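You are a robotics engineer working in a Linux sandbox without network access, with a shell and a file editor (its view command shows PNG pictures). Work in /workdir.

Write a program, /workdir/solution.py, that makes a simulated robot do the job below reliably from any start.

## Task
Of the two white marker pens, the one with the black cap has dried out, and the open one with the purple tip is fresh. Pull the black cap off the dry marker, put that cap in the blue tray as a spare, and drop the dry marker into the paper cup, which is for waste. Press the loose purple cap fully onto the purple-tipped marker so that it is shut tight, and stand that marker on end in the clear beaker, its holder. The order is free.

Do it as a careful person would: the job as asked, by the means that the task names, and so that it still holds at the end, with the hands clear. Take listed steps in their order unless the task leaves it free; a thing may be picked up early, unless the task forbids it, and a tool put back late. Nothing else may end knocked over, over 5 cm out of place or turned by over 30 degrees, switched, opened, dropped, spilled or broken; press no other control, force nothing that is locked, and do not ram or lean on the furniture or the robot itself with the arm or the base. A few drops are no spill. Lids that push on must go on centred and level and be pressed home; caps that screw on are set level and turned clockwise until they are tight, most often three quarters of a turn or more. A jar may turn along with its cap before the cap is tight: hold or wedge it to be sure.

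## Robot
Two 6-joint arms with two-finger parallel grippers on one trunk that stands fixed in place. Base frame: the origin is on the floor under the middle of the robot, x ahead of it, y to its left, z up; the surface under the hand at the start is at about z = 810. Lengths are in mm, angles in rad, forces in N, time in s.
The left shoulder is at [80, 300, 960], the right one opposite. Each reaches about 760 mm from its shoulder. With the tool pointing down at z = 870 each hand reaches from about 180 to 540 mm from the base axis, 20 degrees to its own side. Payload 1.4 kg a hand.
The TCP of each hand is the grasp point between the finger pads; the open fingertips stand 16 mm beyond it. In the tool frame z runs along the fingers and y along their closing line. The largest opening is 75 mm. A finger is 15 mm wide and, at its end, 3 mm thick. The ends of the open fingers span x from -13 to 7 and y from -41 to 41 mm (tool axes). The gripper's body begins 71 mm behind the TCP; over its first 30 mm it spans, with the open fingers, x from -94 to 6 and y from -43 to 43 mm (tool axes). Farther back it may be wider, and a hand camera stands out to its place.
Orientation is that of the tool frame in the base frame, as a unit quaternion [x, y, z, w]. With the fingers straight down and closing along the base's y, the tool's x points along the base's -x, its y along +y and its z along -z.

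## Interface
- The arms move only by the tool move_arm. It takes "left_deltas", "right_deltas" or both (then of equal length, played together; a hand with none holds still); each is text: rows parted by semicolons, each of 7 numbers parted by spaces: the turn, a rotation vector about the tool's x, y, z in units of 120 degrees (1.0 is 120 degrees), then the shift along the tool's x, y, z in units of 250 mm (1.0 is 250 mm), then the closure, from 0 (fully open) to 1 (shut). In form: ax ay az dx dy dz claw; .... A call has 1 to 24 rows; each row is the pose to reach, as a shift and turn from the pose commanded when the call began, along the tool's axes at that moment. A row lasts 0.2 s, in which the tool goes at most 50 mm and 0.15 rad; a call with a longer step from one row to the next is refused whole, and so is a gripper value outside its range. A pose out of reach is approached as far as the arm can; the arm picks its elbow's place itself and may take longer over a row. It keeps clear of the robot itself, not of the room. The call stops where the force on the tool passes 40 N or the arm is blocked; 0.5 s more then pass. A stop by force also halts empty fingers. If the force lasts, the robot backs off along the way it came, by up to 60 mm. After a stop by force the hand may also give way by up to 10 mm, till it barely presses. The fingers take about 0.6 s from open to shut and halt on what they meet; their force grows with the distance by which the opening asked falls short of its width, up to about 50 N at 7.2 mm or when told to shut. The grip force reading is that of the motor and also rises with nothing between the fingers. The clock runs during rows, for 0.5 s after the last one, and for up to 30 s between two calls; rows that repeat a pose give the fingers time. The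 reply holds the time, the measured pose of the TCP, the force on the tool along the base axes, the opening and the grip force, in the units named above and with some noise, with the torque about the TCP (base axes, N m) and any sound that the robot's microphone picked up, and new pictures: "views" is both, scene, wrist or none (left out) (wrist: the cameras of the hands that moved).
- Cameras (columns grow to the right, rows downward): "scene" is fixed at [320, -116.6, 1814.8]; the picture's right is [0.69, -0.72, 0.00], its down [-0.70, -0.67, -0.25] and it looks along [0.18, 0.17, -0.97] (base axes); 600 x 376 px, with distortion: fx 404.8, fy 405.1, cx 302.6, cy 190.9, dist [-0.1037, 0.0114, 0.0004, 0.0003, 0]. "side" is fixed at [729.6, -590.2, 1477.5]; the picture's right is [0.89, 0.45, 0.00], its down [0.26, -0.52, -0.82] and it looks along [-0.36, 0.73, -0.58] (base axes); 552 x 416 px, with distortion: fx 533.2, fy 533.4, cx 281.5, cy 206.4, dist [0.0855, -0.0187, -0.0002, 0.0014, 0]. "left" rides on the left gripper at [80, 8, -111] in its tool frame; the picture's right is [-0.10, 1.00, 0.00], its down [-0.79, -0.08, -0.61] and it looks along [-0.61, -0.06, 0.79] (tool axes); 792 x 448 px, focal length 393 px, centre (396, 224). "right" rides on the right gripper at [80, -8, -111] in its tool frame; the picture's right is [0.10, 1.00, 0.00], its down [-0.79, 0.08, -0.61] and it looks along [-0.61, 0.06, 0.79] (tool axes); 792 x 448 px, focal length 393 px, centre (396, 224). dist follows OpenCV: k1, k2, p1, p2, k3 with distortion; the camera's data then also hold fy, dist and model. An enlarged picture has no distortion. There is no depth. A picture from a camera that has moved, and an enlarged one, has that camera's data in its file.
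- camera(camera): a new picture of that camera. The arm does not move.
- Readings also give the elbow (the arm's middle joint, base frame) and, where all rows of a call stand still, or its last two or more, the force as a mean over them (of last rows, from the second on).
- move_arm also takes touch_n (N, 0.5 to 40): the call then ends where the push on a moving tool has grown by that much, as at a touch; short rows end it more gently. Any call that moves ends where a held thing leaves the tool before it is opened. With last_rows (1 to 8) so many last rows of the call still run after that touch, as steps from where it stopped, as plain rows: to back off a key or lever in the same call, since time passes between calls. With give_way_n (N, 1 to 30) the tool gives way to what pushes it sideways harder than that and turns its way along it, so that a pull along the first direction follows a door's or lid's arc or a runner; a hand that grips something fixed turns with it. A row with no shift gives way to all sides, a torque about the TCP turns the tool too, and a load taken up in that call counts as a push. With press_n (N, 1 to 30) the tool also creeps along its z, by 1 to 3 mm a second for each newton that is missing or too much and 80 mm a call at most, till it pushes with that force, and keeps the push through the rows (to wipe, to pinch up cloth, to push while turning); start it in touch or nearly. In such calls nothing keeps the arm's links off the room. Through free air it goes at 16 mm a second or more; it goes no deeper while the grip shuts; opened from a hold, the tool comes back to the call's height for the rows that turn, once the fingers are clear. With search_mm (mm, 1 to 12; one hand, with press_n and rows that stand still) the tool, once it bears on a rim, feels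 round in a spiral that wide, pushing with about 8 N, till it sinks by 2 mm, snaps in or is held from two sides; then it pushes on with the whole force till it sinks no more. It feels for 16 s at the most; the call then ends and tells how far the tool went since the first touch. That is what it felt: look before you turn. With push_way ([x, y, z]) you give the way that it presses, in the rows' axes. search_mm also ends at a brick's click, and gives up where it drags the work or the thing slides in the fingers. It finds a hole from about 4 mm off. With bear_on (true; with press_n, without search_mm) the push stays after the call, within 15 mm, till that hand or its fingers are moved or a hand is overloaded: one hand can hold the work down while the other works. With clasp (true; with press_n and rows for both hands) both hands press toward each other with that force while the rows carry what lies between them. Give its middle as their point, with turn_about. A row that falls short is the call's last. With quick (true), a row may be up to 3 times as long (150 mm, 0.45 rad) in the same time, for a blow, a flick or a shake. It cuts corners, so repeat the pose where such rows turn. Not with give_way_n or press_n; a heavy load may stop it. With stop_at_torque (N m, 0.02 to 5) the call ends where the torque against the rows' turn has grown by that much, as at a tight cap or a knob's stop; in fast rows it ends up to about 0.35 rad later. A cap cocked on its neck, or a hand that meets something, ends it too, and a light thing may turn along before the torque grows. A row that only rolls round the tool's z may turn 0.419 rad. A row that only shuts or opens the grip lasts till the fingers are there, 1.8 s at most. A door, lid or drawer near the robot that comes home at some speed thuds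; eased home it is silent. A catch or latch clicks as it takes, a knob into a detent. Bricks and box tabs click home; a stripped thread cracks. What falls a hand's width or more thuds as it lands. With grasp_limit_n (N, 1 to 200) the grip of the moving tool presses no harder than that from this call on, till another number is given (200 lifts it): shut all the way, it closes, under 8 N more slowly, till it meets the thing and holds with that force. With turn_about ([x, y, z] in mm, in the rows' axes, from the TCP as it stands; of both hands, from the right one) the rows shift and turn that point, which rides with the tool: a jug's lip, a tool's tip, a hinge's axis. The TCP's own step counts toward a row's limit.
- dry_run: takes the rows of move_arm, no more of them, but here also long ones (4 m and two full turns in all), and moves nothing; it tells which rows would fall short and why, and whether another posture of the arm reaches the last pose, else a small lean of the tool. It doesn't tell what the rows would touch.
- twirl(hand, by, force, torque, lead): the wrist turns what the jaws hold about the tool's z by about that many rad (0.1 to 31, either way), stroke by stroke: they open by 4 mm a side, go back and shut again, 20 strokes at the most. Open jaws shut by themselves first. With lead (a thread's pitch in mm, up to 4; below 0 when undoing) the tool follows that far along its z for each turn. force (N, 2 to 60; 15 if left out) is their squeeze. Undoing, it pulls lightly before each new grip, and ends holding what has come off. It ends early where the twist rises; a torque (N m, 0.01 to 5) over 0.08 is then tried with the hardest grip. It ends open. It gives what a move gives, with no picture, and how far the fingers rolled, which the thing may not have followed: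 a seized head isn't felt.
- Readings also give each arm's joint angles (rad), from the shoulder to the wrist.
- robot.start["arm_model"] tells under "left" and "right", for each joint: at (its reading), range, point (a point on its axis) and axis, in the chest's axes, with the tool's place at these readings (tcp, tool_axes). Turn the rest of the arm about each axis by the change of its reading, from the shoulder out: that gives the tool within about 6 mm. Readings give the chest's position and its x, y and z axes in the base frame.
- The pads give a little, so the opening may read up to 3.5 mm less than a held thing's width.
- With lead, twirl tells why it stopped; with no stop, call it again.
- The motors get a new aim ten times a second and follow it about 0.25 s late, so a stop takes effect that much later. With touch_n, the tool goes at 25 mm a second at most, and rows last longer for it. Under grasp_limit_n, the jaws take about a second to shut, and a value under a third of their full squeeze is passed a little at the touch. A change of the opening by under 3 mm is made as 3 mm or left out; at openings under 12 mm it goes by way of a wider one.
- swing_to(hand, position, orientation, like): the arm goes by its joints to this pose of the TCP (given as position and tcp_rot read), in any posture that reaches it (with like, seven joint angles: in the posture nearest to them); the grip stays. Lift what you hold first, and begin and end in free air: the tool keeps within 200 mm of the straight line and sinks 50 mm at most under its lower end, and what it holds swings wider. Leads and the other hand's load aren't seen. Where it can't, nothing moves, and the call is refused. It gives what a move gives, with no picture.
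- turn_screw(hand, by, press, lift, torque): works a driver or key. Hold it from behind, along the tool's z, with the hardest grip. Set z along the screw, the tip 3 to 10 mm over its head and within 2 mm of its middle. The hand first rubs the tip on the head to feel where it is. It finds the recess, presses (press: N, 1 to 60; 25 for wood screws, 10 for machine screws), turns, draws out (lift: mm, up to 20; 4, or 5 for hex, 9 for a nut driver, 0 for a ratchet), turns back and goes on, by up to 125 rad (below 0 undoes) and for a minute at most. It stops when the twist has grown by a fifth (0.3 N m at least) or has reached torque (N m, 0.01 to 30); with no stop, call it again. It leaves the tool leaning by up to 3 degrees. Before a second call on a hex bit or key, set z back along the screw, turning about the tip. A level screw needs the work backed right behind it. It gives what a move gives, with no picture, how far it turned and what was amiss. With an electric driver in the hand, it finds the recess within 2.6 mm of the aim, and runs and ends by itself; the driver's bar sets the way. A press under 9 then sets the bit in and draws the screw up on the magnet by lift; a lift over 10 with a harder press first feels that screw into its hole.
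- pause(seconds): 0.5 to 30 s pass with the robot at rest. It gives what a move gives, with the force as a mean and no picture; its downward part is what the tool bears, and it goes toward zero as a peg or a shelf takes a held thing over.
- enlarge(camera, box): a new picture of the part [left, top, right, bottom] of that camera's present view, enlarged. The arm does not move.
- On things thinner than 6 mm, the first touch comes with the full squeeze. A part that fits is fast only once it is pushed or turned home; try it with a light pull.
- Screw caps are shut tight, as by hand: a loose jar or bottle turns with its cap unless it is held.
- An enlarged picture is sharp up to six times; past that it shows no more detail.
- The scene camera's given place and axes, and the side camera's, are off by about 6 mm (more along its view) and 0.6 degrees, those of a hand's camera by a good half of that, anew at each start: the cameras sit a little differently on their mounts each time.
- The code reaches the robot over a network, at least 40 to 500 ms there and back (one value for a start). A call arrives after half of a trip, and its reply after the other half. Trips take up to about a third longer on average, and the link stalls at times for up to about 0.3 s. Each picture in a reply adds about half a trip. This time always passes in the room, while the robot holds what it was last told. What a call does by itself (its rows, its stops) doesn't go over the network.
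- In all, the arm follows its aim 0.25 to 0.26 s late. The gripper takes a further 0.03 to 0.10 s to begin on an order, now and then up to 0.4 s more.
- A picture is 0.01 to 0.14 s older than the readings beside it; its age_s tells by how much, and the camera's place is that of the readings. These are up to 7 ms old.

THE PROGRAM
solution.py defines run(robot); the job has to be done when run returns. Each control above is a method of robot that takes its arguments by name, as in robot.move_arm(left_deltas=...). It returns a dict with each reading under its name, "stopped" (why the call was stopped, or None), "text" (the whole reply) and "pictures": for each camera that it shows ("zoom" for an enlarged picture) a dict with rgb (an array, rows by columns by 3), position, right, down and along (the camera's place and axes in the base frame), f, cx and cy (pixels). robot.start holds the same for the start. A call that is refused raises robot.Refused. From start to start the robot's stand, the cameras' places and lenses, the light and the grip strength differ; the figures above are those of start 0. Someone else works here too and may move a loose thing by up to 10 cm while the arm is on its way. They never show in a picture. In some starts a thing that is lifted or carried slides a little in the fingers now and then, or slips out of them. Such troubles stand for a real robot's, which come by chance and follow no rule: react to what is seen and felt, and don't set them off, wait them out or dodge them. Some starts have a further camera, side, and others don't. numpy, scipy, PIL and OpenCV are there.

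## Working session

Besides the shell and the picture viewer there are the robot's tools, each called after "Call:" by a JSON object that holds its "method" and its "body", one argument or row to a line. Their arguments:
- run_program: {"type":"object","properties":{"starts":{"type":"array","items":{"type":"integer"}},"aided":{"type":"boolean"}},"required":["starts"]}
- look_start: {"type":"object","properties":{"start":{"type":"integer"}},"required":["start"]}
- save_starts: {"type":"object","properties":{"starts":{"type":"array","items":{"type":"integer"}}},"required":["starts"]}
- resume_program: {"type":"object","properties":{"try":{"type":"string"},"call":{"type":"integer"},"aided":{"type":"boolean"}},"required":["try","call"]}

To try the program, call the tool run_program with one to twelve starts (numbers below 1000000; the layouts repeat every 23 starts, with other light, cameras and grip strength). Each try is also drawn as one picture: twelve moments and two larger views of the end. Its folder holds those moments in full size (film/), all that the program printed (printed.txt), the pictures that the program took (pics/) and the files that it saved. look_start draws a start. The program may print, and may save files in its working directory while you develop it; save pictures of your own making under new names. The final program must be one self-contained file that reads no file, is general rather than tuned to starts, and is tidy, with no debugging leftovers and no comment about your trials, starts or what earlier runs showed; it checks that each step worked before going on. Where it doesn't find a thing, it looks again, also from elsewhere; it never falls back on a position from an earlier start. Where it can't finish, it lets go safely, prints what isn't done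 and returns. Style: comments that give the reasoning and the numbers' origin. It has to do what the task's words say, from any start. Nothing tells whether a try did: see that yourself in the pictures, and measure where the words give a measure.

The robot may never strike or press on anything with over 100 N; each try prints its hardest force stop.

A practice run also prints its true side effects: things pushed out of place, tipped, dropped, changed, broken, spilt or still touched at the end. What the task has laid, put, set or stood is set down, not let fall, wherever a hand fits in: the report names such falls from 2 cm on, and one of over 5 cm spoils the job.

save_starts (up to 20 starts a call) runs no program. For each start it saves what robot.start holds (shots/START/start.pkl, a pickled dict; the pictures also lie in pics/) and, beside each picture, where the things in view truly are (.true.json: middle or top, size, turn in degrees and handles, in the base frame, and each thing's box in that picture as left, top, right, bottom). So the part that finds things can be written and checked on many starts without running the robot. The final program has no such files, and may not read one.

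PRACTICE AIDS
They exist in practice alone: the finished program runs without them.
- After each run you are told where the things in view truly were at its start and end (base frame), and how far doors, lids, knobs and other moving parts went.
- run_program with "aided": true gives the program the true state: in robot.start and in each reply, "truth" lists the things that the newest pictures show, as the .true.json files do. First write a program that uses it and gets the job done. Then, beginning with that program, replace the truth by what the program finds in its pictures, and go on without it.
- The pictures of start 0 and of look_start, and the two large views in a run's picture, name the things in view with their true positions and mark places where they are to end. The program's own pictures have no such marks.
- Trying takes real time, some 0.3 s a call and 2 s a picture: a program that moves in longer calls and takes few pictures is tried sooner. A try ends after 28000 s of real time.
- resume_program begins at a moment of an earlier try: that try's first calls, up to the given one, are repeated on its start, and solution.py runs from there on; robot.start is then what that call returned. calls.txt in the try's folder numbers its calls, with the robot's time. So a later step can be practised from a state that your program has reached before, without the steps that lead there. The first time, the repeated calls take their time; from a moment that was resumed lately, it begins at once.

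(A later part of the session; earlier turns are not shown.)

Call:
{"method": "run_program", "body": {
  "starts": [0],
  "aided": true
}}

```text
start 0: the program ran to its end; ended at 7 s after 14 calls; force stops 0; side effects: none; picture: runs/003_start0/film.png
truly, at the start (base frame, mm): marker middle [470.0, 161.0, 819.0], turned 0.0 degrees; paper cup middle [620.0, 110.0, 866.0], turned 0.0 degrees; marker middle [500.0, -89.0, 819.0], turned 0.0 degrees; beaker middle [560.0, -170.0, 875.0], turned 0.0 degrees; parts tray middle [550.0, 430.0, 845.0], turned 90.0 degrees; experiment module middle [590.0, -390.0, 860.0], turned 0.0 degrees; marker cap middle [470.0, 108.0, 819.0], turned 0.0 degrees; marker cap middle [460.0, 70.0, 831.0], turned 0.0 degrees; first desk left drawer middle [542.0, 370.0, 691.0], slid to 0.0 (shut 0.0, open 320.0); first desk right drawer middle [542.0, -230.0, 691.0], slid to 0.0 (shut 0.0, open 320.0); first power console voltage knob middle [751.0, 330.0, 925.0], turned to -0.0 degrees (shut 0.0, open 228.0); first power console direct voltage knob middle [751.0, -280.0, 930.0], turned to 0.0 degrees (shut 0.0, open 240.0); first power console direct current switch middle [755.0, -180.0, 910.0], turned to -7.0 degrees (shut -7.0, open 7.0); first power console start button middle [755.0, 522.0, 890.0], slid to -0.0 (shut 0.0, open 3.0)
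truly, at the end (base frame, mm): marker middle [470.0, 161.0, 819.0], turned 0.0 degrees; paper cup middle [620.0, 110.0, 866.0], turned 0.0 degrees; marker middle [500.0, -89.0, 819.0], turned 0.0 degrees; beaker middle [560.0, -170.0, 875.0], turned 0.0 degrees; marker cap middle [470.0, 108.0, 819.0], turned 0.0 degrees; marker cap middle [460.0, 70.0, 831.0], turned 0.0 degrees; experiment module middle [590.0, -390.0, 860.0], turned 0.0 degrees; first desk right drawer middle [542.0, -230.0, 691.0], slid to 0.0 (shut 0.0, open 320.0); parts tray middle [550.0, 430.0, 845.0], turned 90.0 degrees; first desk left drawer middle [542.0, 370.0, 691.0], slid to 0.0 (shut 0.0, open 320.0); first power console voltage knob middle [751.0, 330.0, 925.0], turned to -0.0 degrees (shut 0.0, open 228.0); first power console direct voltage knob middle [751.0, -280.0, 930.0], turned to 0.0 degrees (shut 0.0, open 240.0); first power console direct current switch middle [755.0, -180.0, 910.0], turned to -7.0 degrees (shut -7.0, open 7.0)
truly, parts that move: first desk left drawer slides from 0 (shut) to 320 (open) mm: 0 at the start, 0 to 0 on the way, 0 at the end; first desk right drawer slides from 0 (shut) to 320 (open) mm: 0 at the start, 0 to 0 on the way, 0 at the end; first power console voltage knob turns from 0 (shut) to 228 (open) degrees: -0 at the start, -0 to -0 on the way, -0 at the end; first power console direct voltage knob turns from 0 (shut) to 240 (open) degrees: 0 at the start, 0 to 0 on the way, 0 at the end; first power console direct current switch turns from -7 (shut) to 7 (open) degrees: -7 at the start, -7 to -7 on the way, -7 at the end; first power console start button slides from 0 (shut) to 3 (open) mm: -0 at the start, -0 to -0 on the way, -0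 at the end
': [470.0, 108.0, 819.0], 'size': [18.0, 18.0, 43.0], 'yaw': 0.0, 'tilt': 90, 'foot_top_z': [808.0, 829.0]}, {'name': 'marker cap', 'centre': [460.0, 70.0, 831.0], 'size': [18.0, 18.0, 43.0], 'yaw': 0.0, 'tilt': 0, 'foot_top_z': [810.0, 853.0]}, {'name': 'experiment module', 'centre': [590.0, -390.0, 860.0], 'size': [210.0, 290.0, 100.0], 'yaw': 0.0, 'tilt': 0, 'foot_top_z': [810.0, 909.0], 'handles': [[590.0, -522.0, 906.0], [590.0, -258.0, 906.0]]}, {'name': 'first desk right drawer', 'centre': [542.0, -230.0, 691.0], 'handles': [[358.0, -230.0, 698.0]], 'moves': 'slides', 'axis': [-1.0, 0.0, 0.0], 'now': 0.0, 'shut_open': [0.0, 320.0]}, {'name': 'parts tray', 'centre': [550.0, 430.0, 845.0], 'size': [260.0, 180.0, 70.0], 'yaw': 90.0, 'tilt': 0, 'foot_top_z': [810.0, 880.0]}, {'name': 'first desk left drawer', 'centre': [542.0, 370.0, 691.0], 'handles': [[358.0, 370.0, 698.0]], 'moves': 'slides', 'axis': [-1.0, 0.0, 0.0], 'now': 0.0, 'shut_open': [0.0, 320.0]}, {'name': 'first power console voltage knob', 'centre': [751.0, 330.0, 925.0], 'handles': [[747.0, 330.0, 925.0]], 'moves': 'turns', 'axis': [1.0, 0.0, 0.0], 'pivot': [761.0, 330.0, 925.0], 'now': -0.0, 'shut_open': [0.0, 228.0]}, {'name': 'first power console direct voltage knob', 'centre': [751.0, -280.0, 930.0], 'handles': [[747.0, -280.0, 930.0]], 'moves': 'turns', 'axis': [1.0, 0.0, 0.0], 'pivot': [761.0, -280.0, 930.0], 'now': 0.0, 'shut_open': [0.0, 240.0]}, {'name': 'first power console direct current switch', 'centre': [755.0, -180.0, 910.0], 'handles': [[751.0, -180.0, 900.0]], 'moves': 'turns', 'axis': [0.0, -1.0, 0.0], 'pivot': [757.0, -180.0, 910.0], 'now': -7.0, 'shut_open': [-7.0, 7.0]}], 'pictures': {}}
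clock: 7.3
left_position: [427.1, 205.9, 904.6]
left_tcp_rot: [0.002, 1.0, -0.003, -0.005]
left_contact_force: [5.8, -0.3, 0.2]
left_mean force: [5.58, -1.34, 0.35]
left_wrist_torque: [0.0, 0.06, 0.02]
left_finger_gap: 74.9
left_gripper_force: 0.0
left_joint angles: [0.222, 0.62, 0.0, 1.312, 1.218, 1.562, 0.218]
left_elbow: [229.0, 261.9, 1175.2]
right_position: [396.8, -301.0, 884.3]
right_tcp_rot: [0.0, 1.0, 0.002, 0.0]
right_contact_force: [0.6, -0.4, 1.0]
right_mean force: [0.01, -0.12, 0.0]
right_wrist_torque: [0.01, 0.01, 0.01]
right_finger_gap: 74.9
right_gripper_force: 0.1
right_joint angles: [-0.003, 0.468, 0.0, 1.63, 1.045, 1.567, -0.005]
right_elbow: [198.7, -300.9, 1195.9]
chest position: [-0.0, -0.1, 959.9]
chest axes: [[1.0, 0.0, 0.0], [0.0, 1.0, 0.0], [0.0, 0.0, 1.0]]
```

```bash
cd /workdir; ls runs/003_start0 runs/003_start0/pics runs/003_start0/film; cat runs/003_start0/calls.txt | cut -c1-200; grep -v "^right\|^chest" runs/003_start0/printed.txt | cut -c1-600 | head -70
```

```text
runs/003_start0:
calls.txt
film
film.png
pics
printed.txt
solution.py

runs/003_start0/film:
00_0s.png
01_0s.png
02_0s.png
03_5s.png
04_5s.png
05_5s.png
06_5s.png
07_5s.png
08_5s.png
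09_7s.png
10_7s.png
11_7s.png

runs/003_start0/pics:
000_left.json
000_left.png
000_right.json
000_right.png
000_scene.json
000_scene.png
000_side.json
000_side.png
001_zoom.json
001_zoom.png
002_zoom.json
002_zoom.png
003_zoom.json
003_zoom.png
004_zoom.json
004_zoom.png
005_zoom.json
005_zoom.png
006_zoom.json
006_zoom.png
007_zoom.json
007_zoom.png
008_zoom.json
008_zoom.png
009_left.json
009_left.png
010_left.json
010_left.png
011_left.json
011_left.png
011_scene.json
011_scene.png
012_zoom.json
012_zoom.png
1 0.1 s enlarge
2 0.3 s enlarge
3 0.5 s enlarge
4 0.7 s enlarge
5 0.8 s enlarge
6 1.0 s enlarge
7 1.2 s enlarge
8 1.4 s enlarge
9 2.7 s move_arm
10 4.0 s move_arm
11 5.3 s move_arm
12 5.5 s enlarge
13 5.7 s dry_run
14 7.3 s pause
['Refused', 'start']
scene [231, 156, 323, 220] {'position': array([ 320. , -116.6, 1814.8]), 'right': array([ 0.694, -0.72 ,  0.   ]), 'down': array([-0.6971, -0.6719, -0.2503]), 'along': array([ 0.1802,  0.1737, -0.9682]), 'f': 2375.0, 'cx': 451.1, 'cy': 205.4, 'age_s': 0.048, 'rgb': (377, 600, 3)} ['stopped', 'text', '5.87 times; it has an f, cx and cy of its own', 'truth', 'pictures'] 5.87 times; it has an f, cx and cy of its own
scene [302, 204, 394, 268] {'position': array([ 320. , -116.6, 1814.8]), 'right': array([ 0.694, -0.72 ,  0.   ]), 'down': array([-0.6971, -0.6719, -0.2503]), 'along': array([ 0.1802,  0.1737, -0.9682]), 'f': 2358.7, 'cx': 33.2, 'cy': -76.5, 'age_s': 0.105, 'rgb': (377, 600, 3)} ['stopped', 'text', '5.83 times; it has an f, cx and cy of its own', 'truth', 'pictures'] 5.83 times; it has an f, cx and cy of its own
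scene [343, 203, 435, 267] {'position': array([ 320. , -116.6, 1814.8]), 'right': array([ 0.694, -0.72 ,  0.   ]), 'down': array([-0.6971, -0.6719, -0.2503]), 'along': array([ 0.1802,  0.1737, -0.9682]), 'f': 2345.7, 'cx': -206.6, 'cy': -70.4, 'age_s': 0.086, 'rgb': (377, 600, 3)} ['stopped', 'text', '5.79 times; it has an f, cx and cy of its own', 'truth', 'pictures'] 5.79 times; it has an f, cx and cy of its own
scene [274, 109, 366, 173] {'position': array([ 320. , -116.6, 1814.8]), 'right': array([ 0.694, -0.72 ,  0.   ]), 'down': array([-0.6971, -0.6719, -0.2503]), 'along': array([ 0.1802,  0.1737, -0.9682]), 'f': 2361.9, 'cx': 197.7, 'cy': 481.0, 'age_s': 0.066, 'rgb': (377, 600, 3)} ['stopped', 'text', '5.83 times; it has an f, cx and cy of its own', 'truth', 'pictures'] 5.83 times; it has an f, cx and cy of its own
side [276, 230, 368, 294] {'position': array([ 729.6, -590.2, 1477.5]), 'right': array([0.8947, 0.4466, 0.    ]), 'down': array([ 0.2579, -0.5166, -0.8165]), 'along': array([-0.3647,  0.7305, -0.5774]), 'f': 3207.1, 'cx': 33.3, 'cy': -125.0, 'age_s': 0.09, 'rgb': (417, 552, 3)} ['stopped', 'text', '6.01 times; it has an f, cx and cy of its own', 'truth', 'pictures'] 6.01 times; it has an f, cx and cy of its own
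side [244, 321, 336, 385] {'position': array([ 729.6, -590.2, 1477.5]), 'right': array([0.8947, 0.4466, 0.    ]), 'down': array([ 0.2579, -0.5166, -0.8165]), 'along': array([-0.3647,  0.7305, -0.5774]), 'f': 3215.6, 'cx': 225.3, 'cy': -668.9, 'age_s': 0.071, 'rgb': (417, 552, 3)} ['stopped', 'text', '6.03 times; it has an f, cx and cy of its own', 'truth', 'pictures'] 6.03 times; it has an f, cx and cy of its own
side [262, 347, 354, 411] {'position': array([ 729.6, -590.2, 1477.5]), 'right': array([0.8947, 0.4466, 0.    ]), 'down': array([ 0.2579, -0.5166, -0.8165]), 'along': array([-0.3647,  0.7305, -0.5774]), 'f': 3221.2, 'cx': 117.4, 'cy': -823.6, 'age_s': 0.108, 'rgb': (417, 552, 3)} ['stopped', 'text', '6.04 times; it has an f, cx and cy of its own', 'truth', 'pictures'] 6.04 times; it has an f, cx and cy of its own
side [362, 239, 454, 303] {'position': array([ 729.6, -590.2, 1477.5]), 'right': array([0.8947, 0.4466, 0.    ]), 'down': array([ 0.2579, -0.5166, -0.8165]), 'along': array([-0.3647,  0.7305, -0.5774]), 'f': 3244.0, 'cx': -487.1, 'cy': -182.1, 'age_s': 0.078, 'rgb': (417, 552, 3)} ['stopped', 'text', '6.08 times; it has an f, cx and cy of its own', 'truth', 'pictures'] 6.08 times; it has an f, cx and cy of its own
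clock: 2.7
left_position: [396.5, 300.5, 979.9]
left_tcp_rot: [0.001, 1.0, -0.003, -0.007]
left_contact_force: [-3.1, 0.1, -4.3]
left_wrist_torque: [-0.01, -0.05, 0.03]
left_finger_gap: 74.9
left_gripper_force: 0.1
left_joint angles: [-0.003, 0.438, 0.0, 1.292, 1.426, 1.566, -0.005]
left_elbow: [191.9, 300.0, 1198.8]
left joints allow a turn about the tool's z of: [2.094, -2.094]
['stopped', 'text', 'clock', 'left_position', 'left_tcp_rot', 'left_contact_force', 'left_wrist_torque', 'left_finger_gap', 'left_gripper_force', 'left_joint angles', 'left_elbow', 'right_position', 'right_tcp_rot', 'right_contact_force', 'right_wrist_torque', 'right_finger_gap', 'right_gripper_force', 'right_joint angles', 'right_elbow', "left joints allow a turn about the tool's z of", 'chest position', 'chest axes', 'truth', 'pictures']
clock: 4.0
left_position: [428.4, 205.8, 986.9]
left_tcp_rot: [0.003, 1.0, -0.005, 0.004]
left_contact_force: [-3.8, 0.0, -2.3]
left_wrist_torque: [-0.05, -0.04, -0.04]
left_finger_gap: 74.9
left_gripper_force: 0.1
left_joint angles: [0.222, 0.623, 0.0, 0.976, 1.532, 1.562, 0.216]
left_elbow: [230.0, 261.9, 1173.9]
left hand out of reach, approached as far as the arm can: row 3 (row 3: joint 4 at its end (1 is at the shoulder); short by 19.0 mm and 0.0 rad)
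left joints allow a turn about the tool's z of: [2.269, -1.92]
clock: 5.3
left_position: [427.7, 205.4, 906.1]
left_tcp_rot: [0.002, 1.0, -0.003, -0.004]
left_contact_force: [6.4, -1.2, 2.2]
left_wrist_torque: [-0.05, 0.06, 0.01]
left_finger_gap: 74.9
left_gripper_force: 0.0
left_joint angles: [0.223, 0.621, 0.0, 1.302, 1.223, 1.562, 0.218]
left_elbow: [230.1, 262.1, 1175.2]
left joints allow a turn about the tool's z of: [2.269, -1.92]
{'position': array([ 348.9,  215. , 1016.7]), 'right': array([ 0.1022,  0.9948, -0.0072]), 'down': array([ 0.7903, -0.0768,  0.6079]), 'along': array([ 0.6042, -0.0678, -0.794 ]), 'f': 879.6, 'cx': 387.0, 'cy': 210.6, 'age_s': 0.021, 'rgb': (448, 792, 3)}
{'stopped': None, 'text': 'left hand would fall short: row 2, 3 (row 2: joint 4 at its end (1 is at the shoulder); short by 23.0 mm and 1.431 rad; no clear posture reaches the last pose from here; it does with the tool turned by [0.192, 0.0, 0.192] rad about the base axes)', 'left hand would fall short': 'row 2, 3 (row 2: joint 4 at its end (1 is at the shoulder); short by 23.0 mm and 1.431 rad; no clear posture reaches the last pose from here; it does with the tool turned by [0.192, 0.0, 0.192] rad about the base axes)', 'truth': [{'name': 'marker', 'centre': [470.0, 161.0, 819.0], 'size': [1
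clock: 7.3
left_position: [427.1, 205.9, 904.6]
left_tcp_rot: [0.002, 1.0, -0.003, -0.005]
left_contact_force: [5.8, -0.3, 0.2]
left_mean force: [5.58, -1.34, 0.35]
left_wrist_torque: [0.0, 0.06, 0.02]
left_finger_gap: 74.9
left_gripper_force: 0.0
left_joint angles: [0.222, 0.62, 0.0, 1.312, 1.218, 1.562, 0.218]
left_elbow: [229.0, 261.9, 1175.2]
```

```bash
cd /workdir; cat > mont.py <<'EOF'
import sys, cv2, numpy as np, os
# usage: mont.py out cols cellw files...
out, cols, w = sys.argv[1], int(sys.argv[2]), int(sys.argv[3]); fs = sys.argv[4:]
ims = []
for f in fs:
    im = cv2.imread(f); k = w/im.shape[1]
    im = cv2.resize(im, None, fx=k, fy=k, interpolation=cv2.INTER_AREA if k < 1 else cv2.INTER_CUBIC)
    cv2.putText(im, os.path.basename(f)[:-4], (4, 16), 0, 0.5, (0, 0, 255), 1); ims.append(im)
rows = []
for i in range(0, len(ims), cols):
    r = ims[i:i+cols]; h = max(x.shape[0] for x in r)
    c = np.zeros((h, w*cols, 3), np.uint8)
    for j, x in enumerate(r): c[:x.shape[0], j*w:j*w+min(w, x.shape[1])] = x[:, :w]
    rows.append(c)
cv2.imwrite(out, np.vstack(rows))
EOF
P=runs/003_start0/pics; python3 mont.py v/m.png 3 560 $P/00[1-8]_zoom.png $P/010_left.png $P/011_left.png $P/012_zoom.png $P/011_scene.png
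```

```text
(no output)
```

View /workdir/v/m.png

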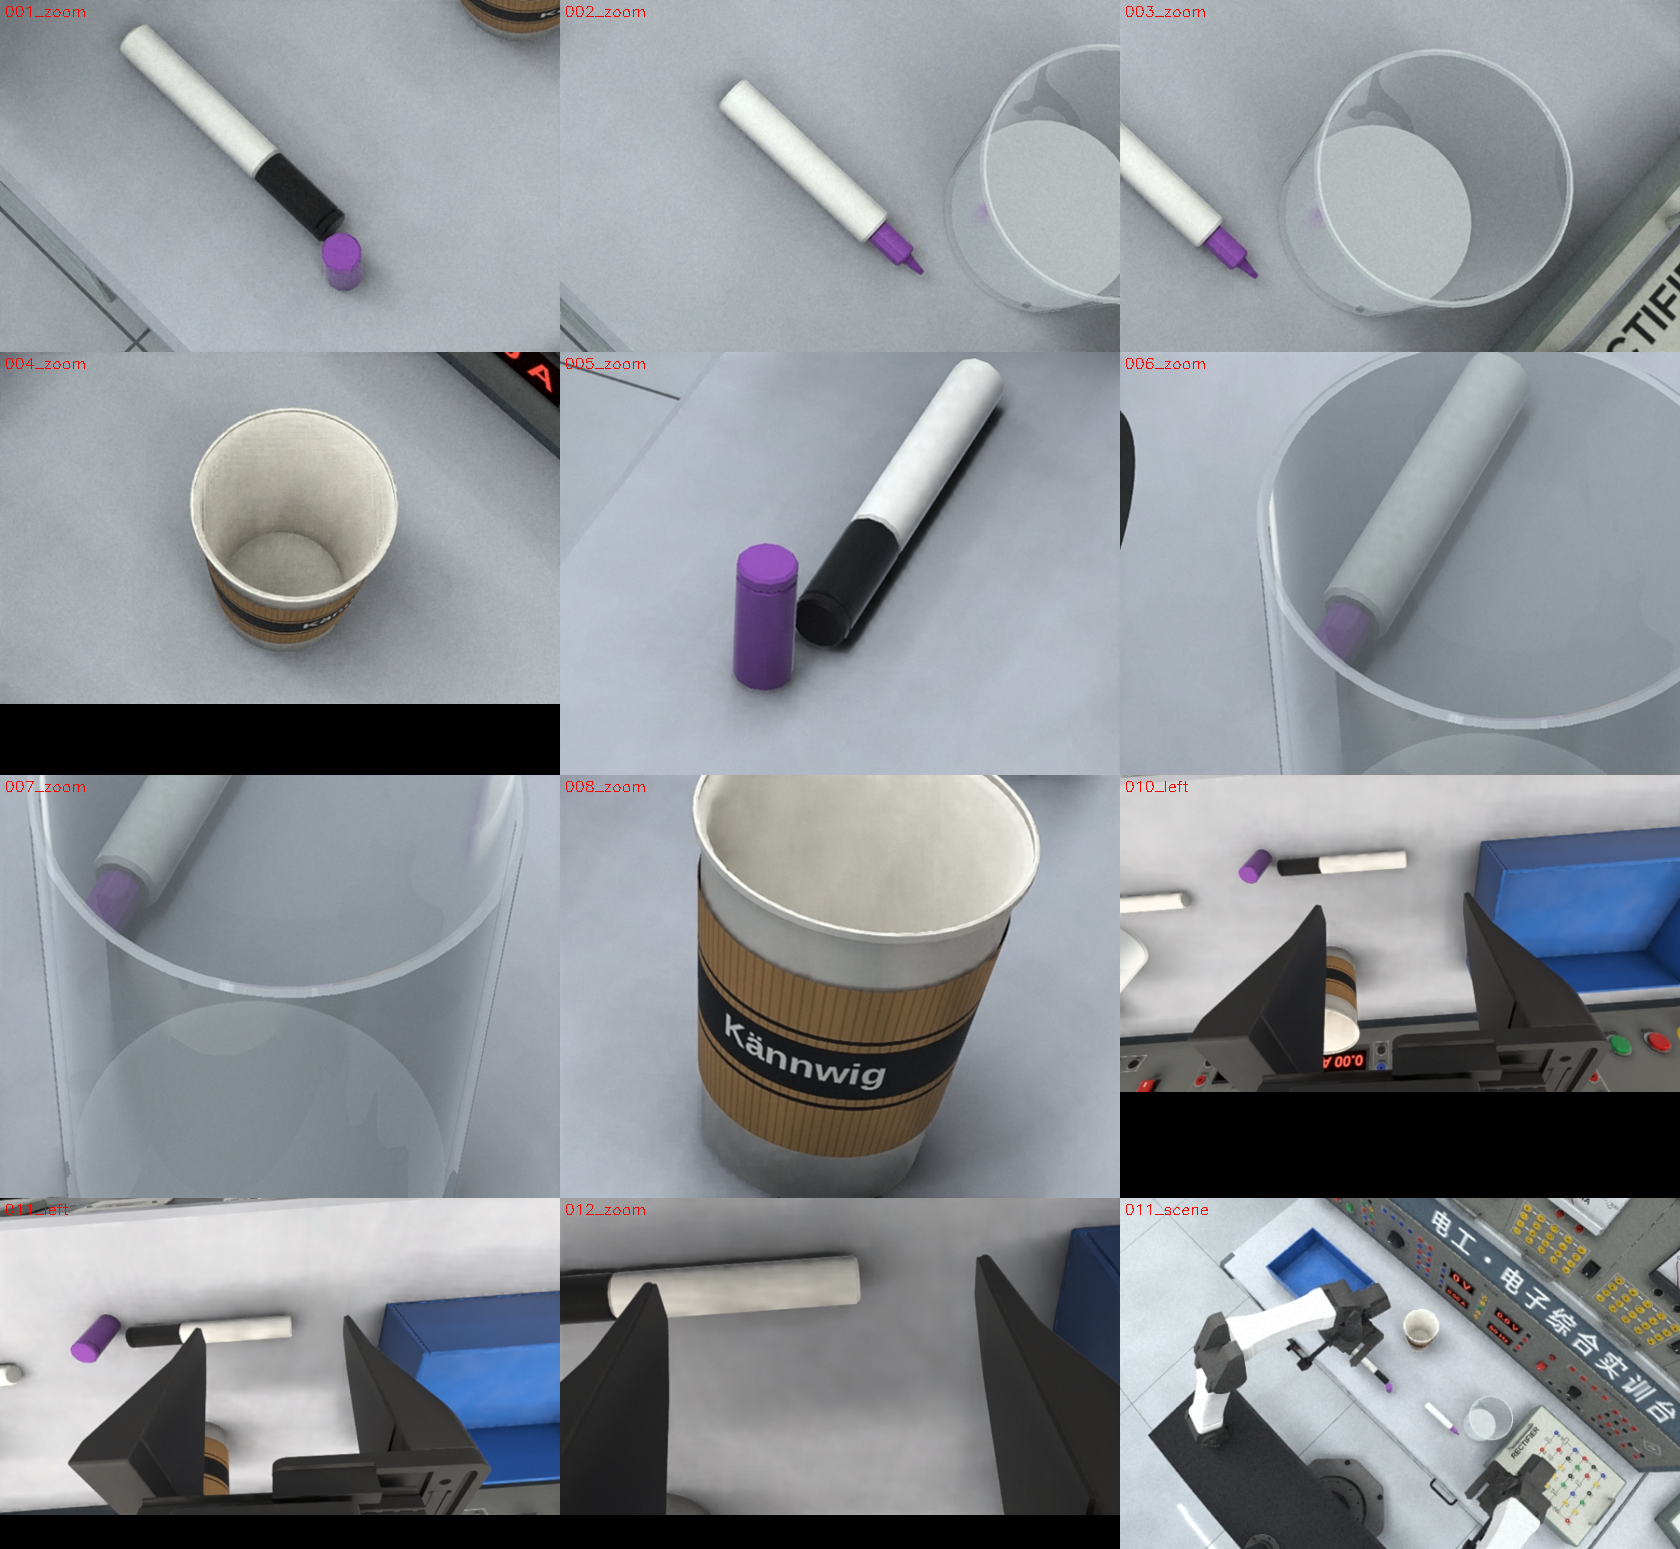

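```bash
cd /workdir; mkdir -p dev; cat > dev/base.py <<'EOF'
import numpy as np, cv2, pickle, time
from scipy.spatial.transform import Rotation as Rot
from scipy.optimize import least_squares
np.set_printoptions(precision=2, suppress=True, linewidth=170)
UP = np.array([0., 0., 1.])
def unit(v):
    v = np.asarray(v, float); return v / np.linalg.norm(v)
def rotm(v):
    return cv2.Rodrigues(np.asarray(v, float))[0]
def rotv(R):
    return Rot.from_matrix(R).as_rotvec()
def pose(R, p):
    T = np.eye(4); T[:3, :3] = R; T[:3, 3] = p; return T
def inv(T):
    return pose(T[:3, :3].T, -T[:3, :3].T @ T[:3, 3])
def frame(z, x):
    z = unit(z); x = unit(np.asarray(x, float) - np.dot(x, z) * z)
    return np.column_stack([x, np.cross(z, x), z])
def table_grip(xdir, lean):
    """tool x horizontal along xdir (camera side), leaning so that the fingers point away from the camera side"""
    h = unit([xdir[0], xdir[1], 0]); c, s = np.cos(lean), np.sin(lean)
    return frame(-UP * c - h * s, h * c - UP * s)
class Kin:
    def __init__(s, m, chest):
        s.idx = [i for i in range(7) if np.linalg.norm(m['axis'][i]) > .5]
        s.q0 = np.array(m['at'])[s.idx]; rng = np.array(m['range'])[s.idx]
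        s.lo, s.hi = rng[:, 0], rng[:, 1]
        s.pt = np.array(m['point'])[s.idx] + chest; s.ax = np.array([unit(a) for a in np.array(m['axis'])[s.idx]])
        A = np.array(m['tool_axes'])
        s.T0 = pose(frame(A[2], A[0]), np.array(m['tcp']) + chest)
    def chain(s, q):
        R, t = np.eye(3), np.zeros(3); P, A = [], []
        for i in range(6):
            P.append(R @ s.pt[i] + t); A.append(R @ s.ax[i])
            Q = rotm(s.ax[i] * (q[i] - s.q0[i]))
            t = t + R @ (s.pt[i] - Q @ s.pt[i]); R = R @ Q
        return pose(R, t) @ s.T0, np.array(P), np.array(A)
    def fk(s, q): return s.chain(q)[0]
    def jac(s, q):
        T, P, A = s.chain(q)
        return T, np.vstack([np.cross(A, T[:3, 3] - P).T, A.T])
    def ik(s, T, q=None, n=40):
        q = s.q0.copy() if q is None else np.array(q, float)
        W = np.array([1, 1, 1, 200, 200, 200.])
        for _ in range(n):
            F, J = s.jac(q)
            e = np.r_[T[:3, 3] - F[:3, 3], cv2.Rodrigues(T[:3, :3] @ F[:3, :3].T)[0].ravel()] * W
            if np.linalg.norm(e) < .2: return q
            J = J * W[:, None]
            d = np.linalg.solve(J.T @ J + 60 * np.eye(6), J.T @ e)
            q = np.clip(q + d / max(1, np.abs(d).max() / .5), s.lo, s.hi)
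        return None
    def margin(s, q):
        return -1 if q is None else min((q - s.lo).min(), (s.hi - q).min())
EOF
cat > dev/feas.py <<'EOF'
exec(open('dev/base.py').read())
st = pickle.load(open('shots/0/start.pkl', 'rb'))
K = {h: Kin(st['arm_model'][h], np.array(st['chest position'])) for h in ('left', 'right')}
def show(h, name, R, p):
    q = K[h].ik(pose(R, p), n=100)
    print(f'{name:42s}', h, None if q is None else q, '%.2f' % K[h].margin(q))
d = np.radians
for dx, dy in ((0, 0), (-100, 50), (-50, -50)):
    o = np.array([dx, dy, 0]); print('--- layout', o)
    for th in (0, 15, 30):
        show('left', f'dry barrel cam+y lean {th}', table_grip([0, 1], d(th)), o + [470, 185, 826])
        show('right', f'dry cap cam-y lean {th}', table_grip([0, -1], d(th)), o + [470, 105, 826])
        show('left', f'fresh barrel cam+y lean {th}', table_grip([0, 1], d(th)), o + [500, -70, 826])
        show('right', f'fresh barrel cam-y lean {th}', table_grip([0, -1], d(th)), o + [500, -70, 826])
        p = o + [460, 70, 843]; show('right', f'purple cap radial lean {th}', table_grip([60 - p[0], -300 - p[1]], d(th)), p)
    for th in (20, 35, 50, 65):
        for z in (936, 1085):
            p = o + [560, -170, z]; show('right', f'beaker z{z} lean {th}', table_grip([60 - p[0], -300 - p[1]], d(th)), p)
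    for th in (45, 65, 90):
        for z in (950, 1040):
            p = o + [620, 110, z]; show('left', f'cup z{z} lean {th}', table_grip([60 - p[0], 300 - p[1]], d(th)), p)
EOF
python3 dev/feas.py | head -58
```

```text
--- layout [0 0 0]
dry barrel cam+y lean 0                    left [ 0.37  0.76  1.39  0.99  1.57 -1.2 ] 0.55
dry cap cam-y lean 0                       right None -1.00
fresh barrel cam+y lean 0                  left None -1.00
fresh barrel cam-y lean 0                  right [ 0.56  1.2   0.57  1.37  1.57 -1.01] 0.16
purple cap radial lean 0                   right None -1.00
dry barrel cam+y lean 15                   left [ 0.27  0.68  1.51  0.88  1.32 -1.29] 0.66
dry cap cam-y lean 15                      right None -1.00
fresh barrel cam+y lean 15                 left None -1.00
fresh barrel cam-y lean 15                 right [ 0.48  0.97  0.99  1.06  1.34 -1.08] 0.48
purple cap radial lean 15                  right None -1.00
dry barrel cam+y lean 30                   left [ 0.17  0.65  1.59  0.81  1.06 -1.38] 0.68
dry cap cam-y lean 30                      right [ 0.72  1.21  0.57  1.    1.19 -0.78] 0.53
fresh barrel cam+y lean 30                 left [ 0.64  1.26  0.46  1.09  1.16 -0.86] 0.43
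fresh barrel cam-y lean 30                 right [ 0.4   0.85  1.24  0.83  1.09 -1.12] 0.71
purple cap radial lean 30                  right [0.75 0.85 1.21 0.56 1.57 0.  ] 0.97
beaker z936 lean 20                        right [0.25 0.92 0.67 1.21 1.57 0.  ] 0.33
beaker z1085 lean 20                       right None -1.00
beaker z936 lean 35                        right [0.25 0.57 1.33 0.63 1.57 0.  ] 0.91
beaker z1085 lean 35                       right None -1.00
beaker z936 lean 50                        right [0.25 0.39 1.74 0.14 1.57 0.  ] 1.32
beaker z1085 lean 50                       right [0.25 0.38 1.16 0.73 1.57 0.  ] 0.80
beaker z936 lean 65                        right [ 0.25  0.32  2.05 -0.36  1.57  0.  ] 1.01
beaker z1085 lean 65                       right [0.25 0.17 1.61 0.22 1.57 0.  ] 1.31
cup z950 lean 45                           left [ 0.33  0.75  1.07  0.54  1.57 -0.  ] 1.00
cup z1040 lean 45                          left [ 0.33  0.94  0.34  1.07  1.57 -0.  ] 0.31
cup z950 lean 65                           left [ 0.33  0.55  1.64 -0.18  1.57 -0.  ] 1.35
cup z1040 lean 65                          left [ 0.33  0.47  1.39  0.14  1.57 -0.  ] 1.36
cup z950 lean 90                           left [ 0.33  0.62  1.98 -1.03  1.57 -0.  ] 0.50
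cup z1040 lean 90                          left [ 0.33  0.42  1.87 -0.72  1.57 -0.  ] 0.81
--- layout [-100   50    0]
dry barrel cam+y lean 0                    left [ 0.34  0.38  2.01  0.75  1.57 -1.23] 0.79
dry cap cam-y lean 0                       right None -1.00
fresh barrel cam+y lean 0                  left [ 0.82  1.04  0.88  1.22  1.57 -0.75] 0.32
fresh barrel cam-y lean 0                  right [ 0.76  0.89  1.17  1.09  1.57 -0.81] 0.45
purple cap radial lean 0                   right None -1.00
dry barrel cam+y lean 15                   left [ 0.2   0.32  2.08  0.69  1.31 -1.36] 0.70
dry cap cam-y lean 15                      right None -1.00
fresh barrel cam+y lean 15                 left [ 0.75  0.81  1.29  0.86  1.38 -0.8 ] 0.67
fresh barrel cam-y lean 15                 right [ 0.69  0.71  1.46  0.8   1.37 -0.87] 0.74
purple cap radial lean 15                  right [0.95 1.02 0.84 1.02 1.57 0.  ] 0.52
dry barrel cam+y lean 30                   left [ 0.06  0.31  2.11  0.68  1.05 -1.5 ] 0.56
dry cap cam-y lean 30                      right [ 0.92  0.96  1.06  0.69  1.26 -0.58] 0.85
fresh barrel cam+y lean 30                 left [ 0.68  0.67  1.58  0.55  1.17 -0.82] 0.99
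fresh barrel cam-y lean 30                 right [ 0.6   0.59  1.7   0.53  1.15 -0.9 ] 1.01
purple cap radial lean 30                  right [0.95 0.73 1.42 0.47 1.57 0.  ] 1.07
beaker z936 lean 20                        right [0.42 0.5  1.37 0.92 1.57 0.  ] 0.61
beaker z1085 lean 20                       right None -1.00
beaker z936 lean 35                        right [0.42 0.27 1.76 0.5  1.57 0.  ] 1.04
beaker z1085 lean 35                       right [0.42 0.32 1.09 1.11 1.57 0.  ] 0.42
beaker z936 lean 50                        right [0.42 0.12 2.09 0.06 1.57 0.  ] 0.96
beaker z1085 lean 50                       right [0.42 0.06 1.55 0.66 1.57 0.  ] 0.88
beaker z936 lean 65                        right [ 0.42  0.05  2.38 -0.42  1.57  0.  ] 0.68
beaker z1085 lean 65                       right [ 0.42 -0.12  1.92  0.21  1.57  0.  ] 1.14
cup z950 lean 45                           left [ 0.3   0.3   1.76  0.3   1.57 -0.  ] 1.24
cup z1040 lean 45                          left [ 0.3   0.27  1.43  0.65  1.57 -0.  ] 0.88
cup z950 lean 65                           left [ 0.3   0.17  2.18 -0.34  1.57 -0.  ] 0.88
cup z1040 lean 65                          left [ 0.3   0.05  1.93  0.03  1.57 -0.  ] 1.12
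```

```bash
cd /workdir; cat > dev/mot.py <<'EOF'
LOG = []
def dump():
    pickle.dump(LOG, open('log.pkl', 'wb'))
def between(A, B, t):
    return pose(A[:3, :3] @ rotm(rotv(A[:3, :3].T @ B[:3, :3]) * t), A[:3, 3] + (B[:3, 3] - A[:3, 3]) * t)
def apart(A, B):
    return np.linalg.norm(A[:3, 3] - B[:3, 3]), np.linalg.norm(rotv(A[:3, :3].T @ B[:3, :3]))
def shifted(T, d):
    T = T.copy(); T[:3, 3] += d; return T
class Arm:
    def __init__(s, bot, name, start):
        s.bot, s.name = bot, name
        s.kin = Kin(start['arm_model'][name], np.array(start['chest position']))
        s.read(start); s.cmd = s.T.copy(); s.claw = 0.
    def read(s, r):
        n = s.name
        if n + '_position' not in r: return
        s.T = pose(Rot.from_quat(r[n + '_tcp_rot']).as_matrix(), r[n + '_position'])
        s.q = np.array(r[n + '_joint angles'])[s.kin.idx]
        s.gap = r[n + '_finger_gap']; s.grip = r[n + '_gripper_force']
        s.force = np.array(r.get(n + '_mean force', r[n + '_contact_force']))
    def rows(s, poses):
        out = []
        for T in poses:
            D = inv(s.cmd) @ T
            out.append(' '.join('%.6f' % v for v in np.r_[rotv(D[:3, :3]) / np.radians(120), D[:3, 3] / 250, s.claw]))
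        return ';'.join(out)
    def follow(s, poses, **kw):
        for i in range(0, len(poses), 24):
            part = poses[i:i + 24]
            r = s.bot.call('move_arm', **{s.name + '_deltas': s.rows(part)}, **kw)
            if r['stopped'] or 'out of reach' in r['text']:
                print('  !', s.name, r['stopped'], [l for l in r['text'].split('\n') if 'reach' in l])
                s.cmd = s.T.copy(); return False
            s.cmd = part[-1].copy()
        return True
    def line(s, T, step=30., turn=.1, hold=0, **kw):
        d, a = apart(s.cmd, T); n = int(max(1, np.ceil(d / step), np.ceil(a / turn)))
        return s.follow([between(s.cmd, T, (i + 1) / n) for i in range(n)] + [T] * hold, **kw)
    def nudge(s, T, gain=1., **kw):
        C = pose(rotm(gain * rotv(T[:3, :3] @ s.T[:3, :3].T)) @ s.cmd[:3, :3], s.cmd[:3, 3] + gain * (T[:3, 3] - s.T[:3, 3]))
        return s.line(C, hold=1, **kw)
    def settle(s, T, tol=1., n=4):
        for _ in range(n):
            d, a = apart(s.T, T)
            if d < tol and a < tol / 60: break
            s.nudge(T)
    def set_gap(s, gap, **kw):
        s.claw = float(np.clip(1 - gap / 75., 0, 1)); return s.follow([s.cmd] * 3, **kw)
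    def lag(s):
        return np.r_[s.T[:3, 3] - s.cmd[:3, 3], np.degrees(rotv(s.T[:3, :3] @ s.cmd[:3, :3].T))]
class Bot:
    def __init__(s, robot):
        s.robot = robot; s.n = 0
        s.arms = {h: Arm(s, h, robot.start) for h in ('left', 'right')}
        s.truth = robot.start.get('truth')
    def call(s, name, **kw):
        r = getattr(s.robot, name)(**kw); s.n += 1
        for a in s.arms.values(): a.read(r)
        s.last = r
        if r.get('truth'): s.truth = r['truth']
        LOG.append(dict(n=s.n, name=name, kw={k: v for k, v in kw.items() if 'deltas' not in k}, text=r['text'], truth=r.get('truth'),
                        T={h: a.T for h, a in s.arms.items()}, q={h: a.q for h, a in s.arms.items()}, gap={h: a.gap for h, a in s.arms.items()},
                        pics={c: {k: v for k, v in p.items() if k != 'rgb'} for c, p in r.get('pictures', {}).items()}))
        return r
    def true(s, name, near):
        c = [t for t in s.truth if t['name'] == name]
        return min(c, key=lambda t: np.linalg.norm(np.array(t['centre']) - near))
EOF
cat > dev/exp1.py <<'EOF'
def run(robot):
    b = Bot(robot); L, R = b.arms['left'], b.arms['right']; d = np.radians
    def rep(tag, a=L): print(f'{b.n:3d} {tag:14s}', a.T[:3, 3], 'lag', a.lag(), 'F', a.force, 'gap', a.gap)
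    L.line(shifted(L.cmd, [0, 0, 60])); rep('up')
    G = pose(table_grip([0, 1], d(30)), [470, 185, 900])
    L.line(shifted(G, [0, 0, 50])); rep('over')
    L.line(G, hold=2); rep('low')
    b.call('pause', seconds=1); rep('pause')
    for i in range(4):
        L.nudge(G); print('   err', L.T[:3, 3] - G[:3, 3], np.degrees(rotv(L.T[:3, :3] @ G[:3, :3].T)))
    b.call('camera', camera='left')
    for ax in range(3):
        v = np.eye(3)[ax]
        for k in [1] * 4 + [-1] * 8 + [1] * 4:
            L.line(shifted(L.cmd, 1.5 * k * v), hold=1)
            print('  step', ax, k, L.T[:3, 3] - G[:3, 3], L.force)
    L.set_gap(0)
    G2 = pose(table_grip([0, 1], d(30)), [450, 260, 850])
    L.line(shifted(G2, [0, 0, 50])); L.line(G2, hold=2); rep('above table')
    for i in range(14):
        c = shifted(L.cmd, [0, 0, -5]); ok = L.line(c, hold=2); rep('press')
        if not ok or abs(L.force[2]) > 28: break
    L.line(shifted(G2, [0, 0, 0]), hold=2); rep('back')
    c0 = L.cmd.copy()
    L.line(shifted(L.cmd, [0, 0, -50]), step=4, touch_n=4); rep('touch'); print(b.last['stopped'], [l for l in b.last['text'].split('\n') if not l.startswith(('left_', 'right_', 'chest'))])
    L.line(L.cmd, hold=2); rep('still')
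    L.line(shifted(L.cmd, [0, 0, 30]), hold=2); rep('up')
    dump()
EOF
cat dev/base.py dev/mot.py dev/exp1.py > solution.py
```

```text
(no output)
```

Call:
{"method": "run_program", "body": {
  "starts": [0],
  "aided": true
}}

```text
start 0: the program ran to its end; ended at 88 s after 78 calls; force stops 0; side effects: none; picture: runs/004_start0/film.png
truly, at the start (base frame, mm): marker middle [470.0, 161.0, 819.0], turned 0.0 degrees; paper cup middle [620.0, 110.0, 866.0], turned 0.0 degrees; marker middle [500.0, -89.0, 819.0], turned 0.0 degrees; beaker middle [560.0, -170.0, 875.0], turned 0.0 degrees; parts tray middle [550.0, 430.0, 845.0], turned 90.0 degrees; experiment module middle [590.0, -390.0, 860.0], turned 0.0 degrees; marker cap middle [470.0, 108.0, 819.0], turned 0.0 degrees; marker cap middle [460.0, 70.0, 831.0], turned 0.0 degrees; first desk left drawer middle [542.0, 370.0, 691.0], slid to 0.0 (shut 0.0, open 320.0); first desk right drawer middle [542.0, -230.0, 691.0], slid to 0.0 (shut 0.0, open 320.0); first power console voltage knob middle [751.0, 330.0, 925.0], turned to -0.0 degrees (shut 0.0, open 228.0); first power console direct voltage knob middle [751.0, -280.0, 930.0], turned to 0.0 degrees (shut 0.0, open 240.0); first power console direct current switch middle [755.0, -180.0, 910.0], turned to -7.0 degrees (shut -7.0, open 7.0); first power console start button middle [755.0, 522.0, 890.0], slid to -0.0 (shut 0.0, open 3.0)
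truly, at the end (base frame, mm): marker middle [470.0, 161.0, 819.0], turned 0.0 degrees; paper cup middle [620.0, 110.0, 866.0], turned 0.0 degrees; marker middle [500.0, -89.0, 819.0], turned 0.0 degrees; beaker middle [560.0, -170.0, 875.0], turned 0.0 degrees; marker cap middle [470.0, 108.0, 819.0], turned 0.0 degrees; marker cap middle [460.0, 70.0, 831.0], turned 0.0 degrees; parts tray middle [550.0, 430.0, 845.0], turned 90.0 degrees; experiment module middle [590.0, -390.0, 860.0], turned 0.0 degrees; first desk left drawer middle [542.0, 370.0, 691.0], slid to 0.0 (shut 0.0, open 320.0); first desk right drawer middle [542.0, -230.0, 691.0], slid to 0.0 (shut 0.0, open 320.0); first power console voltage knob middle [751.0, 330.0, 925.0], turned to -0.0 degrees (shut 0.0, open 228.0); first power console direct voltage knob middle [751.0, -280.0, 930.0], turned to 0.0 degrees (shut 0.0, open 240.0); first power console direct current switch middle [755.0, -180.0, 910.0], turned to -7.0 degrees (shut -7.0, open 7.0); first power console start button middle [755.0, 522.0, 890.0], slid to -0.0 (shut 0.0, open 3.0); first power console stop button middle [755.0, 580.0, 890.0], slid to -0.0 (shut 0.0, open 3.0)
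truly, parts that move: first desk left drawer slides from 0 (shut) to 320 (open) mm: 0 at the start, 0 to 0 on the way, 0 at the end; first desk right drawer slides from 0 (shut) to 320 (open) mm: 0 at the start, 0 to 0 on the way, 0 at the end; first power console voltage knob turns from 0 (shut) to 228 (open) degrees: -0 at the start, -0 to -0 on the way, -0 at the end; first power console direct voltage knob turns from 0 (shut) to 240 (open) degrees: 0 at the start, 0 to 0 on the way, 0 at the end; first power console direct current switch turns from -7 (shut) to 7 (open) degrees: -7 at the start, -7 to -7 on the way, -7 at the end; first power console start button slides from 0 (shut) to 3 (open) mm: -0 at the start, -0 to -0 on the way, -0 at the end; first power console stop button slides from 0 (shut) to 3 (open) mm: -0 at the start, -0 to -0 on the way, -0 at the end
4 850.1] lag [ 2.9   0.4   5.1   0.59 -0.43 -0.05] F [-0.12 -0.78  1.55] gap 0.0
 62 press          [452.2 260.6 845.7] lag [ 2.2   0.6   5.7   0.59 -0.43 -0.05] F [-0.46 -0.69  2.08] gap 0.0
 63 press          [451.9 260.5 839.4] lag [ 1.9   0.5   4.4   0.67 -0.36 -0.07] F [-1.29 -0.77  1.4 ] gap 0.0
 64 press          [452.5 260.5 834.9] lag [ 2.5   0.5   4.9   0.67 -0.51 -0.03] F [-0.03 -0.38  1.75] gap 0.0
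 65 press          [452.7 260.3 830.2] lag [ 2.7   0.3   5.2   0.67 -0.51 -0.03] F [-0.78 -0.48  1.96] gap 0.0
 66 press          [453.5 260.5 828.8] lag [ 3.5   0.5   8.8   0.49 -0.65  0.09] F [2.67 0.78 4.87] gap 0.0
 67 press          [453.5 260.5 828.6] lag [ 3.5   0.5  13.6   0.26 -0.57  0.07] F [1.12 0.26 6.13] gap 0.0
 68 press          [453.  259.6 828.3] lag [ 3.   -0.4  18.3   0.08 -0.59 -0.01] F [2.35 1.49 9.9 ] gap 0.0
 69 press          [453.1 259.6 828.1] lag [ 3.1  -0.4  23.1  -0.49 -0.6   0.25] F [ 1.84  1.79 12.27] gap 0.0
 70 press          [453.1 259.4 827.9] lag [ 3.1  -0.6  27.9  -0.59 -0.66  0.35] F [ 2.28  1.93 13.81] gap 0.0
 71 press          [453.4 259.2 827.5] lag [ 3.4  -0.8  32.5  -0.84 -0.56  0.4 ] F [ 0.74  2.36 16.62] gap 0.0
 72 press          [453.4 259.4 827.2] lag [ 3.4  -0.6  37.2  -1.08 -0.6   0.58] F [-1.22  2.3  18.09] gap 0.0
 73 press          [453.4 259.4 827. ] lag [ 3.4  -0.6  42.   -1.1  -0.69  0.86] F [-0.79  2.95 20.18] gap 0.0
 74 press          [453.3 259.6 826.7] lag [ 3.3  -0.4  46.7  -1.26 -0.65  1.01] F [-1.93  3.53 22.73] gap 0.0
 75 back           [444.4 257.9 842.2] lag [-5.6  -2.1  -7.8  -0.51  1.62  0.41] F [ 0.74  0.6  -2.97] gap 0.0
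  ! left stopped in row 2 (left hand): the force on the tool changed by as much as was asked; the commanded pose now lies on the row's line, as far along as the tool got []
 76 touch          [445.4 258.5 842.2] lag [0. 0. 0. 0. 0. 0.] F [-0.2  0.3  0. ] gap 0.0
stopped in row 2 (left hand): the force on the tool changed by as much as was asked; the commanded pose now lies on the row's line, as far along as the tool got ['clock: 85.7', "left joints allow a turn about the tool's z of: [0.349, -3.84]", "stopped in row 2 (left hand): the force on the tool changed by as much as was asked; the commanded pose now lies on the row's line, as far along as the tool got"]
 77 still          [445.4 258.5 842.2] lag [0. 0. 0. 0. 0. 0.] F [-0.19  0.03 -0.07] gap 0.0
 78 up             [442.8 259.  866.8] lag [-2.6   0.5  -5.4  -0.    1.02  0.06] F [-0.76 -0.36 -2.43] gap 0.0
```

```bash
cd /workdir; head -62 runs/004_start0/printed.txt | cut -c1-150
```

```text
  1 up             [395.6 299.6 937.8] lag [-1.6  -0.5  -7.    0.    0.92 -0.  ] F [-2.5  0.5 -3.7] gap 74.9
  2 over           [470.3 188.5 952.8] lag [ 0.3   3.5   2.8   0.43 -0.58  0.66] F [ 1.4 -0.4  0.5] gap 74.9
  3 low            [472.3 186.7 905.1] lag [ 2.3   1.7   5.1   0.26 -0.84  0.31] F [0.72 0.34 1.75] gap 74.9
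  4 pause          [472.3 186.7 905.1] lag [ 2.3   1.7   5.1   0.26 -0.84  0.31] F [ 0.64 -0.08  1.51] gap 74.9
   err [-0.3  1.  -0.2] [0.26 0.14 0.21]
   err [-0.3 -0.1  0.1] [-0.25  0.26  0.02]
   err [-1.8 -0.8 -3.8] [-0.25  0.26  0.02]
   err [-3.  -1.1 -2.8] [ 0.    0.47 -0.13]
  step 0 1 [-0.7 -1.5 -0.2] [-4.9  0.6 -0.7]
  step 0 1 [ 3.3 -1.8  1.5] [-5.5  0.6 -1.2]
  step 0 1 [ 4.5 -1.8  1.9] [-5.   0.1 -0.4]
  step 0 1 [ 6.6 -2.3  1.5] [-6.2  0.1 -0.5]
  step 0 -1 [ 6.5 -2.6  1.6] [ 0.1 -0.1  0.2]
  step 0 -1 [ 4.3 -2.2 -0.5] [2.1 0.5 0.9]
  step 0 -1 [ 2.3 -1.6 -2.9] [ 3.2  0.3 -0.1]
  step 0 -1 [ 0.5 -1.5 -5.7] [ 5.2 -0.3  0.4]
  step 0 -1 [-0.8 -1.3 -5.9] [ 5.1  0.  -0.3]
  step 0 -1 [-1.9 -1.2 -6.5] [3.8 0.  0.1]
  step 0 -1 [-3.7 -1.9 -5.7] [5.3 0.2 0.6]
  step 0 -1 [-4.8 -1.6 -6.1] [5.4 0.6 0.1]
  step 0 1 [-4.7 -1.2 -6.2] [ 2.5 -0.4 -0.6]
  step 0 1 [-4.7 -1.2 -6.2] [-0.5 -0.4 -2.3]
  step 0 1 [-3.5 -1.5 -4.9] [-3.   0.8 -1.4]
  step 0 1 [-0.2 -1.8 -2. ] [-7.5  0.6 -1.6]
  step 1 1 [-0.3 -1.7 -1.8] [-3.2 -0.1 -1.5]
  step 1 1 [-0.3 -0.3 -1.5] [-4.3  0.7 -1.2]
  step 1 1 [-0.4  1.1 -1.4] [-4.2 -0.8 -0.6]
  step 1 1 [-0.3  2.6 -1.6] [-4.  -1.7 -0.2]
  step 1 -1 [-0.4  1.8 -1.5] [-1.   0.5 -0.4]
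  step 1 -1 [-0.7  0.7 -1.6] [-1.1  0.5 -0.6]
  step 1 -1 [-0.9  0.3 -1.6] [-2.9  0.8 -0.7]
  step 1 -1 [-1.4 -1.2 -1.5] [-2.4  0.4 -2. ]
  step 1 -1 [-1.8 -2.2 -1.5] [-4.   0.6 -0.2]
  step 1 -1 [-1.7 -4.3 -1.4] [-0.1  1.2 -0.5]
  step 1 -1 [-1.4 -6.  -1.3] [-2.2  1.2 -0.5]
  step 1 -1 [-1.7 -7.8 -1.3] [-0.4  0.4  0.3]
  step 1 1 [-1.3 -6.9 -1.4] [-1.   0.6  0.6]
  step 1 1 [-1.2 -6.1 -1.4] [-0.1 -0.6 -0.2]
  step 1 1 [-1.  -5.7 -1.5] [-1.  -0.6 -0.1]
  step 1 1 [-0.9 -4.1 -1.4] [-1.  -0.3  0.4]
  step 2 1 [-1.3 -3.9 -0.9] [-4.3 -0.2 -0.6]
  step 2 1 [-0.9 -4.   0.6] [-3.  -1.1 -1.4]
  step 2 1 [-0.9 -3.4  1.6] [-4.4 -1.  -0.4]
  step 2 1 [-1.9 -3.   2.2] [-2.7 -0.6 -0.4]
  step 2 -1 [-1.8 -3.   2.1] [-3.1 -0.3 -0.1]
  step 2 -1 [-1.5 -2.7  2.1] [-1.2 -0.6  0.5]
  step 2 -1 [-0.5 -3.   2.2] [-0.7 -0.6  0.8]
  step 2 -1 [ 0.8 -3.5  2.2] [ 1.5 -0.2  1.8]
  step 2 -1 [ 1.3 -3.6  2.1] [ 1.2 -0.5  2.4]
  step 2 -1 [ 1.  -3.3 -0.1] [ 1.  -0.6  0.5]
  step 2 -1 [ 0.4 -2.8 -1.9] [ 2.4 -1.1  1.1]
  step 2 -1 [ 0.3 -3.1 -2.5] [ 0.7 -0.3  1.5]
  step 2 1 [ 0.2 -3.5 -2.5] [ 0.7 -0.3  1. ]
  step 2 1 [ 0.3 -3.1 -2.4] [ 0.1 -0.4  0.9]
  step 2 1 [ 0.1 -3.5 -2.4] [-1.4  0.3 -0.1]
  step 2 1 [-0.7 -3.3 -2.4] [0.7 0.5 0.1]
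 60 above table    [454.2 260.1 854.9] lag [ 4.2   0.1   4.9   0.59 -0.43 -0.05] F [ 0.98 -0.08  1.82] gap 0.0
 61 press          [452.9 260.4 850.1] lag [ 2.9   0.4   5.1   0.59 -0.43 -0.05] F [-0.12 -0.78  1.55] gap 0.0
 62 press          [452.2 260.6 845.7] lag [ 2.2   0.6   5.7   0.59 -0.43 -0.05] F [-0.46 -0.69  2.08] gap 0.0
 63 press          [451.9 260.5 839.4] lag [ 1.9   0.5   4.4   0.67 -0.36 -0.07] F [-1.29 -0.77  1.4 ] gap 0.0
 64 press          [452.5 260.5 834.9] lag [ 2.5   0.5   4.9   0.67 -0.51 -0.03] F [-0.03 -0.38  1.75] gap 0.0
 65 press          [452.7 260.3 830.2] lag [ 2.7   0.3   5.2   0.67 -0.51 -0.03] F [-0.78 -0.48  1.96] gap 0.0
```

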